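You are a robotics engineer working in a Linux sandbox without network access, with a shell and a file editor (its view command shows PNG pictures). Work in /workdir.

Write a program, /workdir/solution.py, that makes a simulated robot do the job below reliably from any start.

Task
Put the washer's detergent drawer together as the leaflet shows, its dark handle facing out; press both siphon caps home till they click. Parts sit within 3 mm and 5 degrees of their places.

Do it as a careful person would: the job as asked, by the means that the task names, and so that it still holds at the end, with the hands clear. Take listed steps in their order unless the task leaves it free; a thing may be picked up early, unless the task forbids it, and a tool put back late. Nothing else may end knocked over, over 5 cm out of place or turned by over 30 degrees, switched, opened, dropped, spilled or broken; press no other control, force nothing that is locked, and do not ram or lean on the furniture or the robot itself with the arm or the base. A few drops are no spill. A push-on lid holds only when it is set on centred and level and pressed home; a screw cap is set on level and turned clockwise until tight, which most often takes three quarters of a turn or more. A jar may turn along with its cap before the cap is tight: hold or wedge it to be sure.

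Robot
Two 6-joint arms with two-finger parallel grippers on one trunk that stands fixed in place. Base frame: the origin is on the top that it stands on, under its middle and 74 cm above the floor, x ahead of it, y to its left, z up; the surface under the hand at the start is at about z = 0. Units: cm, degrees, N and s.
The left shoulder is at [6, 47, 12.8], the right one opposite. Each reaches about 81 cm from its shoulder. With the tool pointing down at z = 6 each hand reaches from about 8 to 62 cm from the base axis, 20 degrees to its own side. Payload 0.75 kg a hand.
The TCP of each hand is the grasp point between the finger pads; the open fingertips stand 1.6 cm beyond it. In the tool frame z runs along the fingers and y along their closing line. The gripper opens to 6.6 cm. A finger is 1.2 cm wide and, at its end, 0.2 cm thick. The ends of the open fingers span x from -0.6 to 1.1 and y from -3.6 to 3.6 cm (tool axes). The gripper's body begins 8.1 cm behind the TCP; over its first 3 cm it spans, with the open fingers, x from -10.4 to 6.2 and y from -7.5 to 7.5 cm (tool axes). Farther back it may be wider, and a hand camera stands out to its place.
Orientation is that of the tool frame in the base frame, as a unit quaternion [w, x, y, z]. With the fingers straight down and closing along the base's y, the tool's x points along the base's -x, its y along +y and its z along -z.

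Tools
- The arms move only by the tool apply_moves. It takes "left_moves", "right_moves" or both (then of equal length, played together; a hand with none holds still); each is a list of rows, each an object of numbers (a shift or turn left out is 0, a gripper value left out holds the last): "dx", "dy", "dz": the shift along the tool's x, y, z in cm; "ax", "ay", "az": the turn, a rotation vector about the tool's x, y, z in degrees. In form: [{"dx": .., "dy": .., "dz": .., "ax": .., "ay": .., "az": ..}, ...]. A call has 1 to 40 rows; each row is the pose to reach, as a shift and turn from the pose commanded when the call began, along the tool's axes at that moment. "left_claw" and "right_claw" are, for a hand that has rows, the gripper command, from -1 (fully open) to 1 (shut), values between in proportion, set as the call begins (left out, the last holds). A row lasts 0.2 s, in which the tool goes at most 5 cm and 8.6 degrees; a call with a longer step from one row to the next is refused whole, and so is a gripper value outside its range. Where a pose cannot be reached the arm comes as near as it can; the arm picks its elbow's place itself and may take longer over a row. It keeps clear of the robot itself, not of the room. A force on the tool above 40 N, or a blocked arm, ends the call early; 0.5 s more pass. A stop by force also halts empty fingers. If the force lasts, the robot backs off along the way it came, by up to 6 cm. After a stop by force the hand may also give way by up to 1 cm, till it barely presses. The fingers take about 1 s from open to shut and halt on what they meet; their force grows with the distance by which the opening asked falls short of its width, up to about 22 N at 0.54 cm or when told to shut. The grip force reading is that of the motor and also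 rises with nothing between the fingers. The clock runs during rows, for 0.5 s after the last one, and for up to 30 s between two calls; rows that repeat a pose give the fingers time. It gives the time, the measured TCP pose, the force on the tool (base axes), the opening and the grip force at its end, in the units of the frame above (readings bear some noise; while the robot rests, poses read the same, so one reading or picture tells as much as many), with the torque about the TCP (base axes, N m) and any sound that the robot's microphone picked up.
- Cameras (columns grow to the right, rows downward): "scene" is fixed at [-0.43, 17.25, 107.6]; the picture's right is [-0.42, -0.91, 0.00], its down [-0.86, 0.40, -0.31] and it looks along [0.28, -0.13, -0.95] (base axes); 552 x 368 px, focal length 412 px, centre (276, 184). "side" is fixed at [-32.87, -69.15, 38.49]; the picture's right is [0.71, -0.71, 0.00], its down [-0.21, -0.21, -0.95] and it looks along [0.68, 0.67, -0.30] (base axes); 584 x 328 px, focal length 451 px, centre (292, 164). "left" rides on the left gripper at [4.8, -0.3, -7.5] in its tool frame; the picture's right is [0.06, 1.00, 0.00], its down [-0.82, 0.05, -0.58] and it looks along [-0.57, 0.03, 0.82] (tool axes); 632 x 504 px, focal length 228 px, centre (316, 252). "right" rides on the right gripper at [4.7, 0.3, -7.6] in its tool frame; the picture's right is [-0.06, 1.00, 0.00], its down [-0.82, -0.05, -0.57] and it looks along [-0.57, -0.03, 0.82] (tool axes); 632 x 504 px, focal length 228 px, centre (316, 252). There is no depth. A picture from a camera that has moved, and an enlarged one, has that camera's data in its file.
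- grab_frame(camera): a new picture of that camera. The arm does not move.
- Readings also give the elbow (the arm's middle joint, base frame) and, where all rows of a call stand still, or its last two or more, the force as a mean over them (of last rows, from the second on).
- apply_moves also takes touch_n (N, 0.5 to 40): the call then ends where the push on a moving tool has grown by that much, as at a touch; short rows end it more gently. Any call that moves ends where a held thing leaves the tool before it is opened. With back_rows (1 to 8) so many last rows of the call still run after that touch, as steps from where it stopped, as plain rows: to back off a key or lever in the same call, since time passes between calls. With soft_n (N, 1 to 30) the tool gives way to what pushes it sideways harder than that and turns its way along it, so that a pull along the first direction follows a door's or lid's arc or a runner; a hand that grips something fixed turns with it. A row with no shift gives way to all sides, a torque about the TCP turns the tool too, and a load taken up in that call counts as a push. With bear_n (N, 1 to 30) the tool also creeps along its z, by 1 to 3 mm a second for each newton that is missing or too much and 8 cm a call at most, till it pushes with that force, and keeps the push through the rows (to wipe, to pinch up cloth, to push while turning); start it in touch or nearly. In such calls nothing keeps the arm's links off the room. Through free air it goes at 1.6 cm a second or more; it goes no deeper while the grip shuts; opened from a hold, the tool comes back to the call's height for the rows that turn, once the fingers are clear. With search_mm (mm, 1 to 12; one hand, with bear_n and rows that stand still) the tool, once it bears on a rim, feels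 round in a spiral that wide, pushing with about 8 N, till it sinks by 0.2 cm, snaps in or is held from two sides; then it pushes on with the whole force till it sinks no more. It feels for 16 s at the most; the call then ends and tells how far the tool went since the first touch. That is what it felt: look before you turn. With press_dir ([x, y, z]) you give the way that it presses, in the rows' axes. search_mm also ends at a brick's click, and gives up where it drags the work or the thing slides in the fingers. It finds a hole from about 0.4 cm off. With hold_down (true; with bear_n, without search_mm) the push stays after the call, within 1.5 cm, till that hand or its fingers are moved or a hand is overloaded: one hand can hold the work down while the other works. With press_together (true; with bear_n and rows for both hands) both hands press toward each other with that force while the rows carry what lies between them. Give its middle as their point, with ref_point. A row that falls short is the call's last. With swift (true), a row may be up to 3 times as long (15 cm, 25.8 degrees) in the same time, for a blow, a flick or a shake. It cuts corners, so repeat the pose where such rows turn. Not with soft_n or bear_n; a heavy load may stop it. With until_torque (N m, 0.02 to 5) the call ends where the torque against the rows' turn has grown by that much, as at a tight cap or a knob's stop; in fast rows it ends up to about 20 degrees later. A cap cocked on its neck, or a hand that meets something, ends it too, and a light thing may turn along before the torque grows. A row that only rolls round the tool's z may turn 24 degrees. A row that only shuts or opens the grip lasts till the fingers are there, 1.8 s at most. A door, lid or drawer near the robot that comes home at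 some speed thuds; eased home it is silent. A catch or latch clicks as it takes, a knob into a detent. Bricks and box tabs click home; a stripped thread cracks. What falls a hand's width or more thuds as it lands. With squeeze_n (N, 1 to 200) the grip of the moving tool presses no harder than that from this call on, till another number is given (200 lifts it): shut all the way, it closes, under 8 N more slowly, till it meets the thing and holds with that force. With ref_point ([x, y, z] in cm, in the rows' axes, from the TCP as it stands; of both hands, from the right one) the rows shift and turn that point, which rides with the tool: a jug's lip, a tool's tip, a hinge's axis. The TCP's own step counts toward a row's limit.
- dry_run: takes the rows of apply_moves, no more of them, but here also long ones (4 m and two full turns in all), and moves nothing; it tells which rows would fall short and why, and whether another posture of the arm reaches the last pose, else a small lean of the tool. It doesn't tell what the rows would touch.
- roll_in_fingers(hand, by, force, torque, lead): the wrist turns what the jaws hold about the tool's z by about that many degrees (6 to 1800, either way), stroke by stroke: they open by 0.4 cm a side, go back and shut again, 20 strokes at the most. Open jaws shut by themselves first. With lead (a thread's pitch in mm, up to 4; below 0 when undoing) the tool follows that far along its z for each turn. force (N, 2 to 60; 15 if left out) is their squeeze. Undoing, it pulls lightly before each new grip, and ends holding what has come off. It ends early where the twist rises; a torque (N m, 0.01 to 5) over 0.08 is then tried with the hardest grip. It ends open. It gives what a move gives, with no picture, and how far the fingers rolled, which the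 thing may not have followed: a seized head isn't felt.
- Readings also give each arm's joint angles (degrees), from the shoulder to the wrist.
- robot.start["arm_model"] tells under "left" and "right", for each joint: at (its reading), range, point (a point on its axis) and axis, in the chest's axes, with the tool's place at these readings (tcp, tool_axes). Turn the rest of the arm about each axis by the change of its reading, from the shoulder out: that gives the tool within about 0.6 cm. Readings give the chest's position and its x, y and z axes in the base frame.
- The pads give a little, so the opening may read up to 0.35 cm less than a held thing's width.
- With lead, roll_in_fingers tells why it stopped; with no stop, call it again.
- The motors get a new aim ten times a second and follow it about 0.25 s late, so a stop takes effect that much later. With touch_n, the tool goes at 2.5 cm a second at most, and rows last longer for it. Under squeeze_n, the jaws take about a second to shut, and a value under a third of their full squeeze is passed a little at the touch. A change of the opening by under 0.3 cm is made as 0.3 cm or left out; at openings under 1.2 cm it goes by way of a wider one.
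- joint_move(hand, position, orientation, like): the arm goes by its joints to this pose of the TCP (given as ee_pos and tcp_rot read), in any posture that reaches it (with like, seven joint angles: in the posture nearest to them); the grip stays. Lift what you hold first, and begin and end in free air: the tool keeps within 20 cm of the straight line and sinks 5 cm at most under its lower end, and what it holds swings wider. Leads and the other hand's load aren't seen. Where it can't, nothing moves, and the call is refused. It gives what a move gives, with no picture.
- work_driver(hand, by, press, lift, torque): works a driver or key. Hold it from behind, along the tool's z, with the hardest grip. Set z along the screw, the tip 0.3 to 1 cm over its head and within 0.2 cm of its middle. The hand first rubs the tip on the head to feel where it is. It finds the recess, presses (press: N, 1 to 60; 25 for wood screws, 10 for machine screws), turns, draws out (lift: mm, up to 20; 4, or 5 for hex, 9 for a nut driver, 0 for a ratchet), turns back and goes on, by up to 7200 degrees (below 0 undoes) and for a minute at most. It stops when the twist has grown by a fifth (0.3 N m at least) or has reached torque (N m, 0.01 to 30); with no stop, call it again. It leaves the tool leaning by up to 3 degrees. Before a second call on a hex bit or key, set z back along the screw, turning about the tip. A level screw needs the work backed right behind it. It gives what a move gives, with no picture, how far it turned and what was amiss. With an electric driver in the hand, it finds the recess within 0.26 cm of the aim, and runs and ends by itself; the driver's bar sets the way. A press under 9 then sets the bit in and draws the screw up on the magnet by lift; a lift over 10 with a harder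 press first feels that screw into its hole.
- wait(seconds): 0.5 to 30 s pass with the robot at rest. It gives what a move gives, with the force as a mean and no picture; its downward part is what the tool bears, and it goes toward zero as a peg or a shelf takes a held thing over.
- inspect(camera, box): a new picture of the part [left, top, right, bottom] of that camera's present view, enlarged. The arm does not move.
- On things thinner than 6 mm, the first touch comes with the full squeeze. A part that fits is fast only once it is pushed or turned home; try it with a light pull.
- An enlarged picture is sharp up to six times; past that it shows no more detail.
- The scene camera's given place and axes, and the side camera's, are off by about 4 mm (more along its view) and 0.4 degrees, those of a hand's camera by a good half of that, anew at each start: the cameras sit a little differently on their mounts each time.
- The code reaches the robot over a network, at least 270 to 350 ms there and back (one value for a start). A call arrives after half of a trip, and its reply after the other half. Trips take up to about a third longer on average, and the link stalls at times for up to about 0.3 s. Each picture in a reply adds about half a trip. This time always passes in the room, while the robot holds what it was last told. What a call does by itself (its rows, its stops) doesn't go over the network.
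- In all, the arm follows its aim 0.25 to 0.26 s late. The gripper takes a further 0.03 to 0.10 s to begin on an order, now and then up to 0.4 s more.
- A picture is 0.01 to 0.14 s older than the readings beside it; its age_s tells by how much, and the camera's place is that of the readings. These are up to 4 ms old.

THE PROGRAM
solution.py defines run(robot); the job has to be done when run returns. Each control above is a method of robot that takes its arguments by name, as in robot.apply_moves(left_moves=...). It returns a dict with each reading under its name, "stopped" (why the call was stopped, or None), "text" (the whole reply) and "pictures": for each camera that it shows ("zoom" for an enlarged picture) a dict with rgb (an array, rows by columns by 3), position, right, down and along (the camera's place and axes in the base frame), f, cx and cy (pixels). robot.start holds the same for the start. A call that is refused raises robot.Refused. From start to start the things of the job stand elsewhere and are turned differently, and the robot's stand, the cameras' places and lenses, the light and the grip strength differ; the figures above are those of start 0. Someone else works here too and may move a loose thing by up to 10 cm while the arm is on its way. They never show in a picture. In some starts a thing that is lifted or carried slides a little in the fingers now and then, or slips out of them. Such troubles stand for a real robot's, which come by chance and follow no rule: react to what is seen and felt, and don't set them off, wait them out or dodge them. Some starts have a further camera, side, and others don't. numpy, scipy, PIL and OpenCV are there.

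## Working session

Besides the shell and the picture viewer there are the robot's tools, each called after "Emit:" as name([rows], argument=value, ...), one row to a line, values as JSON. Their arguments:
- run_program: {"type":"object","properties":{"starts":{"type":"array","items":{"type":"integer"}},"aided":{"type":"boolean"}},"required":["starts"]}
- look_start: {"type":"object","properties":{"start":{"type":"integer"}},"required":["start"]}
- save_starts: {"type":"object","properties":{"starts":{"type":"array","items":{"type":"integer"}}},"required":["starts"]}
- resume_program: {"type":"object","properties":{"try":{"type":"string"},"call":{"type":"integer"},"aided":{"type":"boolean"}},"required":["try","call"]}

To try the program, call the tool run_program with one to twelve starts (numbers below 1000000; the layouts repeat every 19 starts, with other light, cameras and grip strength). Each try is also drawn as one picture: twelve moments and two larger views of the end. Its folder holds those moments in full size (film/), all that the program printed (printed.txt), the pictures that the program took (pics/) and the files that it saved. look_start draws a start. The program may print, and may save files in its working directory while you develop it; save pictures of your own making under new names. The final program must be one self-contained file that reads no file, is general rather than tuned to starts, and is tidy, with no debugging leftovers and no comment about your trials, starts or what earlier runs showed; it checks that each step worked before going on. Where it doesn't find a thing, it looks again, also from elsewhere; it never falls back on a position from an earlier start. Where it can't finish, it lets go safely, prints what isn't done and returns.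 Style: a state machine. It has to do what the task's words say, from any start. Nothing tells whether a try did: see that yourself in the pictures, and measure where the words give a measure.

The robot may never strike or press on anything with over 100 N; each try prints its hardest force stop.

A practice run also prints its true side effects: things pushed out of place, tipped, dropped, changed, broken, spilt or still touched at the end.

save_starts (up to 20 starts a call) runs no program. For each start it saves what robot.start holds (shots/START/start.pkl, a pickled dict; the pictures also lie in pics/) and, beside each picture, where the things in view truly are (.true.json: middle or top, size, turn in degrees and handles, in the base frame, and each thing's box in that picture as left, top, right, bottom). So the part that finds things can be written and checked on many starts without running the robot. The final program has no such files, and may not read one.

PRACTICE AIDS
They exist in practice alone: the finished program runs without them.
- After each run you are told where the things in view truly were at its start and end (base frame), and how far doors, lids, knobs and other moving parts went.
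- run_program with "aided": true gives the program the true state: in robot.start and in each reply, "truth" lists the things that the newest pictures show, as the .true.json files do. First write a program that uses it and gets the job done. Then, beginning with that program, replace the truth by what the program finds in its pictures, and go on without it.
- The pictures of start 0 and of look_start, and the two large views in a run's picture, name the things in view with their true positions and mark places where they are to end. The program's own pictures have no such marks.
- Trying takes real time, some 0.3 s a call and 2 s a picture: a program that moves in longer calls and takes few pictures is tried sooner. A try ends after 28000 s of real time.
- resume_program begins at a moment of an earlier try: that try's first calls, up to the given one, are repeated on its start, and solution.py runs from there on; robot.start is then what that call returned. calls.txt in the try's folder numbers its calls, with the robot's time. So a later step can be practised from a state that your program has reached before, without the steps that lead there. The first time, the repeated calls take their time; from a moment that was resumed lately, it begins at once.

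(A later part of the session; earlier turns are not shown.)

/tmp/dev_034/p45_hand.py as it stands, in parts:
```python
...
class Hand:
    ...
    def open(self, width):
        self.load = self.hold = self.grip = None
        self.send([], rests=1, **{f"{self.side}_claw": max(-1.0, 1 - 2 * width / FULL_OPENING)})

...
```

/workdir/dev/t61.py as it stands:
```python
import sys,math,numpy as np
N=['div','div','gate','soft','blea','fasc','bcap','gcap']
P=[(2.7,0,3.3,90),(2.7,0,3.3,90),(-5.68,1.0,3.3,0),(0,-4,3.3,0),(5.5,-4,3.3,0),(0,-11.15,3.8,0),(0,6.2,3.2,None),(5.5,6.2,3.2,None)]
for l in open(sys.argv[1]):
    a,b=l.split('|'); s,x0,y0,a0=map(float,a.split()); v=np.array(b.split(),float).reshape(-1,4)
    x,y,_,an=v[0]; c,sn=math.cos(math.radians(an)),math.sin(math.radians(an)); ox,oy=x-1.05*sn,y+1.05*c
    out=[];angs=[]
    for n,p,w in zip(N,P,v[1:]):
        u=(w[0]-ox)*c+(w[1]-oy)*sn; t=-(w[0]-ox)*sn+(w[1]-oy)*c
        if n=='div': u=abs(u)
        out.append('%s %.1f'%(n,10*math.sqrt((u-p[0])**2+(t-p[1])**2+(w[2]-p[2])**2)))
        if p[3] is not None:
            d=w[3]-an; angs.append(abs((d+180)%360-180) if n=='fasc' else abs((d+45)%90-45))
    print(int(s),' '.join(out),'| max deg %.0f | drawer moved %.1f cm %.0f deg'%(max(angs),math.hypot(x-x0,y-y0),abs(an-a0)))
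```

View /workdir/tmp/a.png

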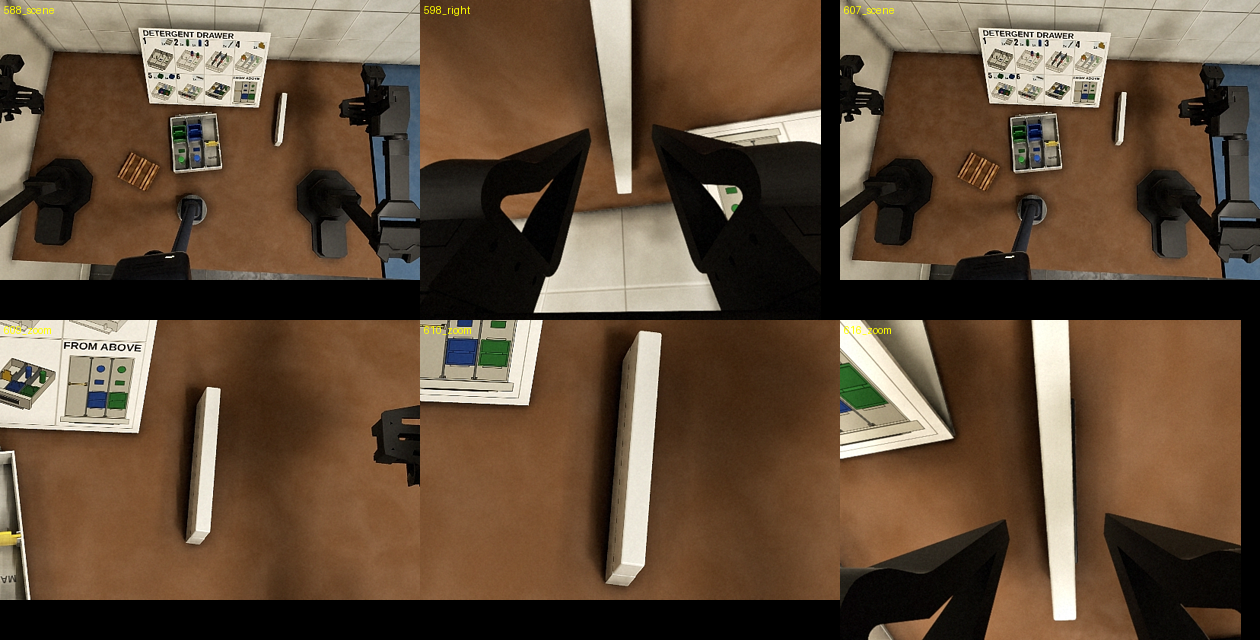

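Emit:
run_program(starts=[138,139,140,141,142,143,144], aided=false)

```text
start 138: the program ran to its end; ended at 1176 s after 560 calls; force stops 0; side effects: none; picture: runs/035_start138/film.png
truly, at the start (base frame, cm): detergent drawer body middle [36.2, 3.3, 2.2], turned -96.0 degrees; divider wall middle [40.1, 28.6, 3.7], turned -100.0 degrees; divider wall middle [38.6, 19.7, 3.7], turned -100.0 degrees; liquid gate middle [39.3, 24.2, 3.7], turned -100.0 degrees; softener insert middle [34.7, -13.4, 2.9], turned -97.0 degrees; bleach insert middle [32.7, -20.8, 2.9], turned 95.0 degrees; drawer fascia middle [23.5, -21.4, 3.0], turned -109.0 degrees; blue siphon cap middle [48.5, -22.8, 1.1], turned 62.0 degrees; green siphon cap middle [45.7, -11.8, 1.1], turned 114.0 degrees; slotted holder middle [39.3, 24.2, 1.1], turned -100.0 degrees; leaflet middle [64.4, 6.3, 13.3], turned -90.0 degrees
truly, at the end (base frame, cm): detergent drawer body middle [36.2, 3.1, 2.2], turned -96.0 degrees; divider wall middle [37.0, 0.3, 3.3], turned -96.0 degrees; divider wall middle [37.5, 5.8, 3.3], turned 84.0 degrees; liquid gate middle [38.8, 8.6, 3.3], turned -6.0 degrees; softener insert middle [33.3, 3.6, 3.3], turned -96.0 degrees; bleach insert middle [32.6, -2.0, 3.3], turned -97.0 degrees; drawer fascia middle [26.2, 4.3, 3.8], turned -96.0 degrees; blue siphon cap middle [43.4, 2.4, 3.2], turned -86.0 degrees; green siphon cap middle [42.8, -3.1, 3.2], turned -87.0 degrees; slotted holder middle [39.3, 24.2, 1.1], turned -100.0 degrees
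The drawer is put together.

start 139: the program ran to its end; ended at 1253 s after 590 calls; force stops 0; side effects: none; picture: runs/035_start139/film.png
truly, at the start (base frame, cm): detergent drawer body middle [29.7, 2.8, 2.2], turned -88.0 degrees; divider wall middle [34.3, 27.2, 3.7], turned -52.0 degrees; divider wall middle [39.9, 20.1, 3.7], turned -52.0 degrees; liquid gate middle [37.1, 23.6, 3.7], turned -52.0 degrees; softener insert middle [47.0, -7.4, 2.9], turned 86.0 degrees; bleach insert middle [43.8, -20.6, 2.9], turned 45.0 degrees; drawer fascia middle [29.1, -18.6, 3.0], turned 7.0 degrees; blue siphon cap middle [22.2, -8.7, 1.0], turned -131.0 degrees; green siphon cap middle [47.1, 4.4, 1.1], turned -124.0 degrees; slotted holder middle [37.1, 23.6, 1.1], turned -52.0 degrees; leaflet middle [63.7, 5.2, 13.3], turned -90.0 degrees
truly, at the end (base frame, cm): detergent drawer body middle [30.2, 2.5, 2.2], turned -88.0 degrees; divider wall middle [31.2, 5.2, 3.3], turned -88.0 degrees; divider wall middle [31.4, -0.2, 3.3], turned -88.0 degrees; liquid gate middle [32.1, 8.2, 3.3], turned -178.0 degrees; softener insert middle [27.3, 2.4, 3.3], turned 92.0 degrees; bleach insert middle [27.5, -3.2, 3.3], turned -89.0 degrees; drawer fascia middle [20.2, 2.1, 3.8], turned -88.0 degrees; blue siphon cap middle [37.5, 2.7, 3.2], turned -48.0 degrees; green siphon cap middle [37.7, -2.8, 3.2], turned -36.0 degrees; slotted holder middle [36.8, 23.9, 1.1], turned -52.0 degrees
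The drawer is put together.

start 140: the program ran to its end; ended at 1265 s after 560 calls; force stops 0; side effects: none; picture: runs/035_start140/film.png
truly, at the start (base frame, cm): detergent drawer body middle [27.5, -2.3, 2.2], turned -103.0 degrees; divider wall middle [29.0, 23.5, 3.7], turned -107.0 degrees; divider wall middle [26.3, 14.9, 3.7], turned -107.0 degrees; liquid gate middle [27.6, 19.2, 3.7], turned -107.0 degrees; softener insert middle [2.8, -11.3, 2.9], turned -64.0 degrees; bleach insert middle [54.5, -28.1, 2.9], turned 136.0 degrees; drawer fascia middle [28.1, -31.1, 3.0], turned -87.0 degrees; blue siphon cap middle [35.2, -18.9, 1.1], turned -103.0 degrees; green siphon cap middle [42.4, -25.8, 1.1], turned -82.0 degrees; leaflet middle [54.9, 1.0, 13.3], turned -88.0 degrees; slotted holder middle [27.6, 19.2, 1.1], turned -107.0 degrees
truly, at the end (base frame, cm): detergent drawer body middle [27.6, -2.7, 2.2], turned -103.0 degrees; divider wall middle [28.1, -5.6, 3.3], turned -103.0 degrees; divider wall middle [29.4, -0.3, 3.3], turned 77.0 degrees; liquid gate middle [31.0, 2.4, 3.3], turned -13.0 degrees; softener insert middle [24.8, -2.0, 3.3], turned 77.0 degrees; bleach insert middle [23.5, -7.4, 3.3], turned -103.0 degrees; drawer fascia middle [17.8, -0.4, 3.8], turned -103.0 degrees; blue siphon cap middle [34.7, -4.3, 3.2], turned -82.0 degrees; green siphon cap middle [33.4, -9.7, 3.2], turned -61.0 degrees; slotted holder middle [27.6, 19.3, 1.1], turned -108.0 degrees
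Setback: the green cap is not where it was.
The drawer is put together.

start 141: the program ran to its end; ended at 1582 s after 703 calls; force stops 0; side effects: none; picture: runs/035_start141/film.png
truly, at the start (base frame, cm): detergent drawer body middle [21.0, 7.5, 2.2], turned -116.0 degrees; divider wall middle [33.3, 35.2, 3.7], turned -62.0 degrees; divider wall middle [37.5, 27.3, 3.7], turned -62.0 degrees; liquid gate middle [35.4, 31.3, 3.7], turned -62.0 degrees; softener insert middle [6.4, -10.5, 2.9], turned 40.0 degrees; bleach insert middle [32.8, -21.8, 2.9], turned -55.0 degrees; drawer fascia middle [37.8, -9.4, 3.0], turned -3.0 degrees; blue siphon cap middle [40.1, 0.2, 1.1], turned -11.0 degrees; green siphon cap middle [42.4, -17.1, 1.1], turned -170.0 degrees; slotted holder middle [35.4, 31.3, 1.1], turned -62.0 degrees; leaflet middle [59.1, 8.0, 13.3], turned -90.0 degrees
truly, at the end (base frame, cm): detergent drawer body middle [21.3, 7.9, 2.2], turned -116.0 degrees; divider wall middle [23.4, 9.8, 3.3], turned -116.0 degrees; divider wall middle [21.1, 4.9, 3.3], turned -116.0 degrees; liquid gate middle [25.7, 12.0, 3.3], turned 154.0 degrees; softener insert middle [18.6, 9.1, 3.3], turned 64.0 degrees; bleach insert middle [16.2, 4.2, 3.3], turned -116.0 degrees; drawer fascia middle [12.2, 12.3, 3.8], turned -116.0 degrees; blue siphon cap middle [27.8, 4.7, 3.2], turned -14.0 degrees; green siphon cap middle [25.4, -0.3, 3.2], turned -1.0 degrees; slotted holder middle [35.2, 31.5, 1.1], turned -62.0 degrees
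Setback: the right arm was stopped: stopped in row 6 (right hand): the held thing left the tool; the commanded pose is now the measured one.
Setback: the fascia is not to be seen.
The drawer is put together.

start 142: the program ran to its end; ended at 1280 s after 554 calls; force stops 0; side effects: none; picture: runs/035_start142/film.png
truly, at the start (base frame, cm): detergent drawer body middle [21.8, -2.0, 2.2], turned -77.0 degrees; divider wall middle [24.0, 25.5, 3.7], turned -97.0 degrees; divider wall middle [22.8, 16.6, 3.7], turned -97.0 degrees; liquid gate middle [23.4, 21.1, 3.7], turned -97.0 degrees; softener insert middle [44.6, -13.2, 2.9], turned -84.0 degrees; bleach insert middle [33.0, -34.9, 2.9], turned 53.0 degrees; drawer fascia middle [19.8, -29.8, 3.0], turned -124.0 degrees; blue siphon cap middle [36.8, 16.3, 1.1], turned -70.0 degrees; green siphon cap middle [36.2, -25.2, 1.1], turned 118.0 degrees; leaflet middle [59.2, 7.0, 13.3], turned -90.0 degrees; slotted holder middle [23.4, 21.1, 1.1], turned -97.0 degrees
truly, at the end (base frame, cm): detergent drawer body middle [21.9, -1.5, 2.2], turned -77.0 degrees; divider wall middle [22.4, 1.4, 3.3], turned -77.0 degrees; divider wall middle [23.6, -3.9, 3.3], turned -77.0 degrees; liquid gate middle [22.7, 4.5, 3.3], turned -168.0 degrees; softener insert middle [19.0, -2.2, 3.3], turned -78.0 degrees; bleach insert middle [20.2, -7.3, 3.3], turned 103.0 degrees; drawer fascia middle [12.0, -3.6, 3.8], turned -78.0 degrees; blue siphon cap middle [29.0, 0.1, 3.2], turned -25.0 degrees; green siphon cap middle [30.2, -5.3, 3.2], turned -20.0 degrees; slotted holder middle [23.4, 21.3, 1.1], turned -97.0 degrees
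Setback: the green cap lies the other way round.
The drawer is put together.

start 143: the program ran to its end; ended at 1260 s after 574 calls; force stops 0; side effects: none; picture: runs/035_start143/film.png
truly, at the start (base frame, cm): detergent drawer body middle [22.6, -0.9, 2.2], turned -98.0 degrees; divider wall middle [27.4, 21.6, 3.7], turned -92.0 degrees; divider wall middle [27.0, 12.6, 3.7], turned -92.0 degrees; liquid gate middle [27.2, 17.1, 3.7], turned -92.0 degrees; softener insert middle [54.8, -21.3, 2.9], turned -82.0 degrees; bleach insert middle [46.8, -32.7, 2.9], turned 155.0 degrees; drawer fascia middle [17.1, -29.5, 3.0], turned 166.0 degrees; blue siphon cap middle [41.4, 6.1, 1.1], turned 97.0 degrees; green siphon cap middle [31.5, -19.0, 1.1], turned 68.0 degrees; slotted holder middle [27.2, 17.1, 1.1], turned -92.0 degrees; leaflet middle [55.5, 8.7, 13.3], turned -90.0 degrees
truly, at the end (base frame, cm): detergent drawer body middle [25.5, 0.9, 2.2], turned -98.0 degrees; divider wall middle [27.0, 3.4, 3.3], turned 82.0 degrees; divider wall middle [26.1, -2.0, 3.3], turned 82.0 degrees; liquid gate middle [28.4, 6.3, 3.3], turned 172.0 degrees; softener insert middle [22.6, 1.2, 3.3], turned -98.0 degrees; bleach insert middle [21.8, -4.2, 3.3], turned 82.0 degrees; drawer fascia middle [15.5, 2.3, 3.8], turned -98.0 degrees; blue siphon cap middle [32.7, -0.2, 3.2], turned 44.0 degrees; green siphon cap middle [31.9, -5.6, 3.2], turned -65.0 degrees; slotted holder middle [27.1, 17.5, 1.1], turned -92.0 degrees
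Setback: the bleach insert is not where it was.
The drawer is put together.

start 144: the program ran to its end; ended at 1169 s after 546 calls; force stops 0; side effects: none; picture: runs/035_start144/film.png
truly, at the start (base frame, cm): detergent drawer body middle [31.1, 4.1, 2.2], turned -94.0 degrees; divider wall middle [29.8, 28.1, 3.7], turned -106.0 degrees; divider wall middle [27.3, 19.4, 3.7], turned -106.0 degrees; liquid gate middle [28.5, 23.7, 3.7], turned -106.0 degrees; softener insert middle [39.4, -15.5, 2.9], turned 89.0 degrees; bleach insert middle [33.0, -30.3, 2.9], turned -136.0 degrees; drawer fascia middle [10.0, -14.5, 3.0], turned -33.0 degrees; blue siphon cap middle [24.4, -16.3, 1.1], turned 100.0 degrees; green siphon cap middle [32.1, -10.2, 1.1], turned -177.0 degrees; leaflet middle [54.1, 3.0, 13.3], turned -90.0 degrees; slotted holder middle [28.5, 23.7, 1.1], turned -106.0 degrees
truly, at the end (base frame, cm): detergent drawer body middle [31.0, 4.2, 2.2], turned -94.0 degrees; divider wall middle [31.9, 1.4, 3.3], turned -94.0 degrees; divider wall middle [32.2, 6.8, 3.3], turned -94.0 degrees; liquid gate middle [33.5, 9.7, 3.3], turned -4.0 degrees; softener insert middle [28.1, 4.4, 3.3], turned 87.0 degrees; bleach insert middle [27.7, -1.2, 3.3], turned 86.0 degrees; drawer fascia middle [21.0, 4.9, 3.8], turned -94.0 degrees; blue siphon cap middle [38.3, 3.7, 3.2], turned -88.0 degrees; green siphon cap middle [37.9, -1.8, 3.2], turned -71.0 degrees; slotted holder middle [28.5, 23.7, 1.1], turned -106.0 degrees
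The drawer is put together.
```

```bash
cd /workdir; cat > tmp/ends035.txt <<'E'
138 36.2 3.3 -96 | 36.2 3.1 2.2 -96 37.0 0.3 3.3 -96 37.5 5.8 3.3 84 38.8 8.6 3.3 -6 33.3 3.6 3.3 -96 32.6 -2.0 3.3 -97 26.2 4.3 3.8 -96 43.4 2.4 3.2 0 42.8 -3.1 3.2 0
139 29.7 2.8 -88 | 30.2 2.5 2.2 -88 31.2 5.2 3.3 -88 31.4 -0.2 3.3 -88 32.1 8.2 3.3 -178 27.3 2.4 3.3 92 27.5 -3.2 3.3 -89 20.2 2.1 3.8 -88 37.5 2.7 3.2 0 37.7 -2.8 3.2 0
140 27.5 -2.3 -103 | 27.6 -2.7 2.2 -103 28.1 -5.6 3.3 -103 29.4 -0.3 3.3 77 31.0 2.4 3.3 -13 24.8 -2.0 3.3 77 23.5 -7.4 3.3 -103 17.8 -0.4 3.8 -103 34.7 -4.3 3.2 0 33.4 -9.7 3.2 0
141 21.0 7.5 -116 | 21.3 7.9 2.2 -116 23.4 9.8 3.3 -116 21.1 4.9 3.3 -116 25.7 12.0 3.3 154 18.6 9.1 3.3 64 16.2 4.2 3.3 -116 12.2 12.3 3.8 -116 27.8 4.7 3.2 0 25.4 -0.3 3.2 0
142 21.8 -2.0 -77 | 21.9 -1.5 2.2 -77 22.4 1.4 3.3 -77 23.6 -3.9 3.3 -77 22.7 4.5 3.3 -168 19.0 -2.2 3.3 -78 20.2 -7.3 3.3 103 12.0 -3.6 3.8 -78 29.0 0.1 3.2 0 30.2 -5.3 3.2 0
143 22.6 -0.9 -98 | 25.5 0.9 2.2 -98 27.0 3.4 3.3 82 26.1 -2.0 3.3 82 28.4 6.3 3.3 172 22.6 1.2 3.3 -98 21.8 -4.2 3.3 82 15.5 2.3 3.8 -98 32.7 -0.2 3.2 0 31.9 -5.6 3.2 0
144 31.1 4.1 -94 | 31.0 4.2 2.2 -94 31.9 1.4 3.3 -94 32.2 6.8 3.3 -94 33.5 9.7 3.3 -4 28.1 4.4 3.3 87 27.7 -1.2 3.3 86 21.0 4.9 3.8 -94 38.3 3.7 3.2 0 37.9 -1.8 3.2 0
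E
python dev/t61.py tmp/ends035.txt; cmp solution.py runs/035_start144/solution.py && cmp solution.py runs/034_start126/solution.py && echo same file; grep joint_move runs/035_start141/calls.txt; ls runs/035_start141/pics | grep png | tail -62 | tr '\n' ' '
```

```text
138 div 0.4 div 1.3 gate 0.7 soft 1.9 blea 1.1 fasc 1.5 bcap 0.6 gcap 0.4 | max deg 1 | drawer moved 0.2 cm 0 deg
139 div 0.6 div 0.7 gate 0.7 soft 0.5 blea 1.2 fasc 1.1 bcap 0.8 gcap 0.8 | max deg 1 | drawer moved 0.6 cm 0 deg
140 div 0.9 div 1.7 gate 1.3 soft 0.8 blea 0.1 fasc 0.5 bcap 0.5 gcap 0.3 | max deg 0 | drawer moved 0.4 cm 0 deg
141 div 0.7 div 1.2 gate 1.3 soft 1.1 blea 0.6 fasc 0.4 bcap 0.3 gcap 0.8 | max deg 0 | drawer moved 0.5 cm 0 deg
142 div 0.9 div 0.7 gate 0.8 soft 0.4 blea 2.3 fasc 1.8 bcap 0.5 gcap 0.7 | max deg 1 | drawer moved 0.5 cm 0 deg
143 div 0.9 div 1.0 gate 1.0 soft 1.1 blea 0.7 fasc 0.1 bcap 0.9 gcap 0.5 | max deg 0 | drawer moved 3.4 cm 0 deg
144 div 0.5 div 0.4 gate 0.6 soft 0.4 blea 1.2 fasc 0.8 bcap 0.7 gcap 0.5 | max deg 1 | drawer moved 0.1 cm 0 deg
same file
1 1.0 s joint_move
4 12.5 s joint_move
540 1179.8 s joint_move
573 1278.6 s joint_move
568_zoom.png 569_zoom.png 574_scene.png 575_zoom.png 576_zoom.png 578_zoom.png 581_zoom.png 583_right.png 596_scene.png 597_zoom.png 598_zoom.png 599_zoom.png 602_zoom.png 605_zoom.png 607_zoom.png 609_zoom.png 612_right.png 615_right.png 627_zoom.png 629_zoom.png 635_scene.png 636_zoom.png 640_zoom.png 643_zoom.png 649_zoom.png 651_left.png 665_scene.png 666_zoom.png 672_left.png 673_zoom.png 676_left.png 677_zoom.png 681_left.png 682_zoom.png 686_left.png 687_zoom.png 690_left.png 691_zoom.png 695_left.png 696_zoom.png 701_left.png 702_zoom.png 705_left.png 706_zoom.png 710_left.png 711_zoom.png 715_left.png 716_zoom.png 719_left.png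 720_zoom.png 724_left.png 725_zoom.png 729_left.png 730_zoom.png 733_left.png 734_zoom.png 738_left.png 739_zoom.png 746_left.png 747_zoom.png 751_zoom.png 752_zoom.png 
```

View /workdir/runs/035_start141/film.png

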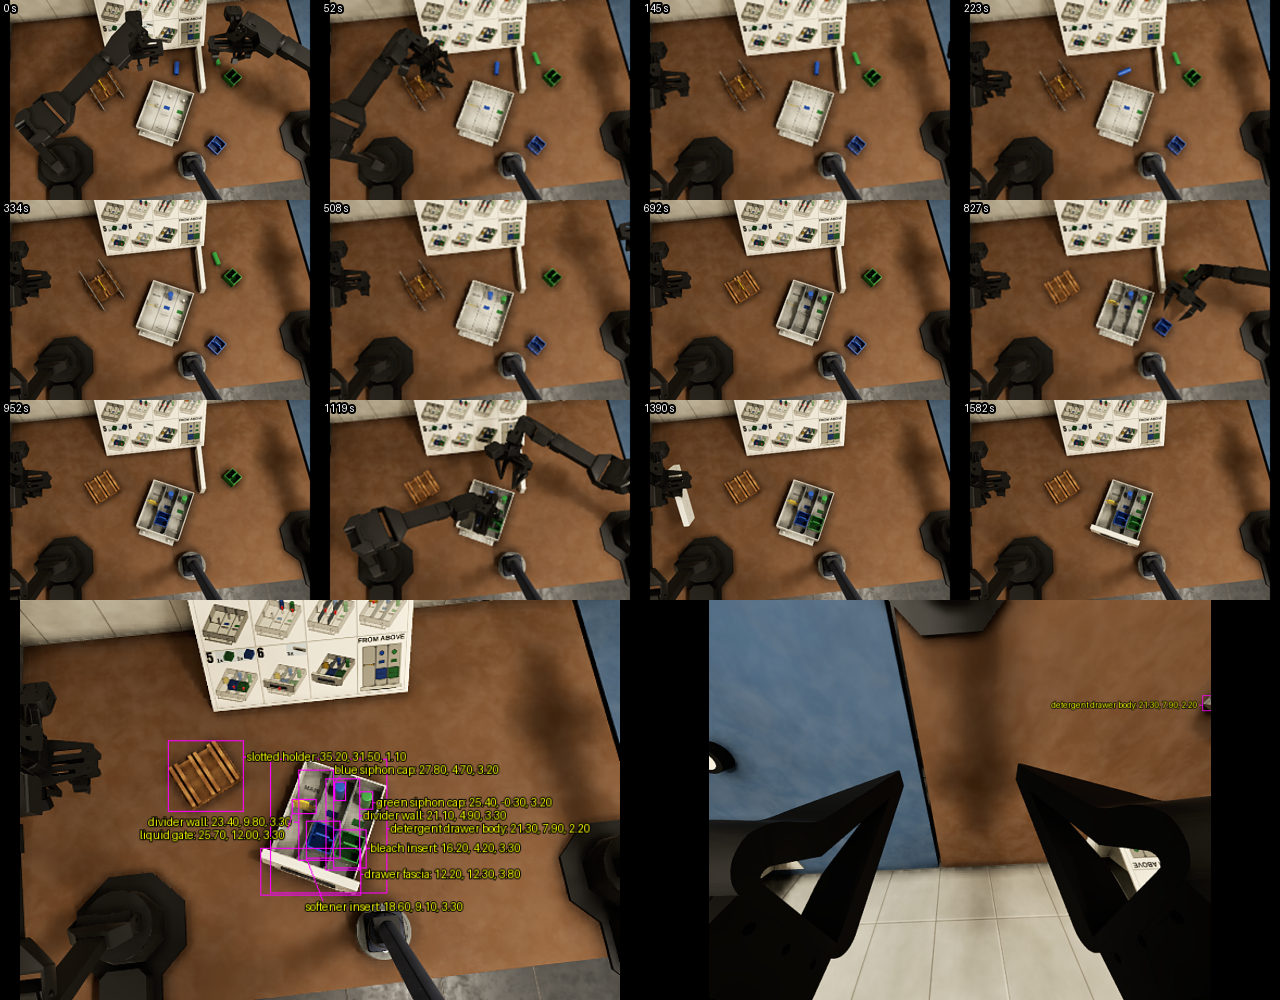

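```bash
cd /workdir; python - <<'E'
from PIL import Image,ImageDraw
names=['574_scene','596_scene','599_zoom','629_zoom','635_scene','649_zoom']
W,H=420,320; o=Image.new('RGB',(3*W,2*H))
for i,n in enumerate(names):
    im=Image.open(f'runs/035_start141/pics/{n}.png').convert('RGB'); im.thumbnail((W,H)); ImageDraw.Draw(im).text((4,4),n,fill=(255,255,0)); o.paste(im,(i%3*W,i//3*H))
o.save('tmp/a.png')
E
```

```text
(no output)
```

View /workdir/tmp/a.png

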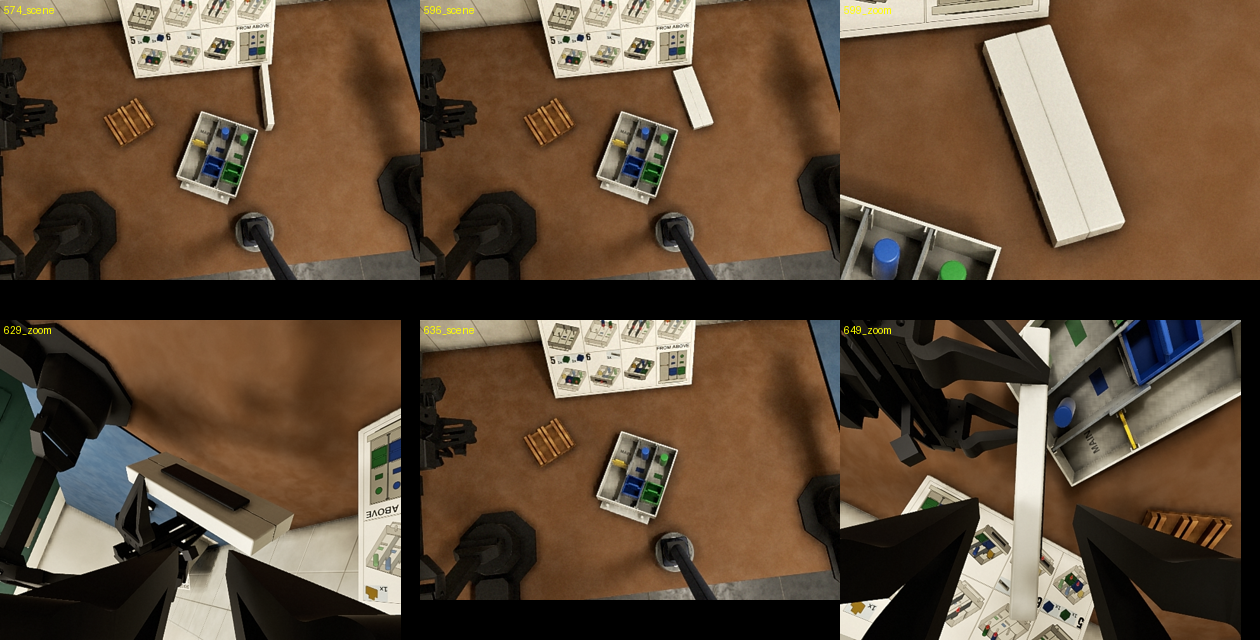

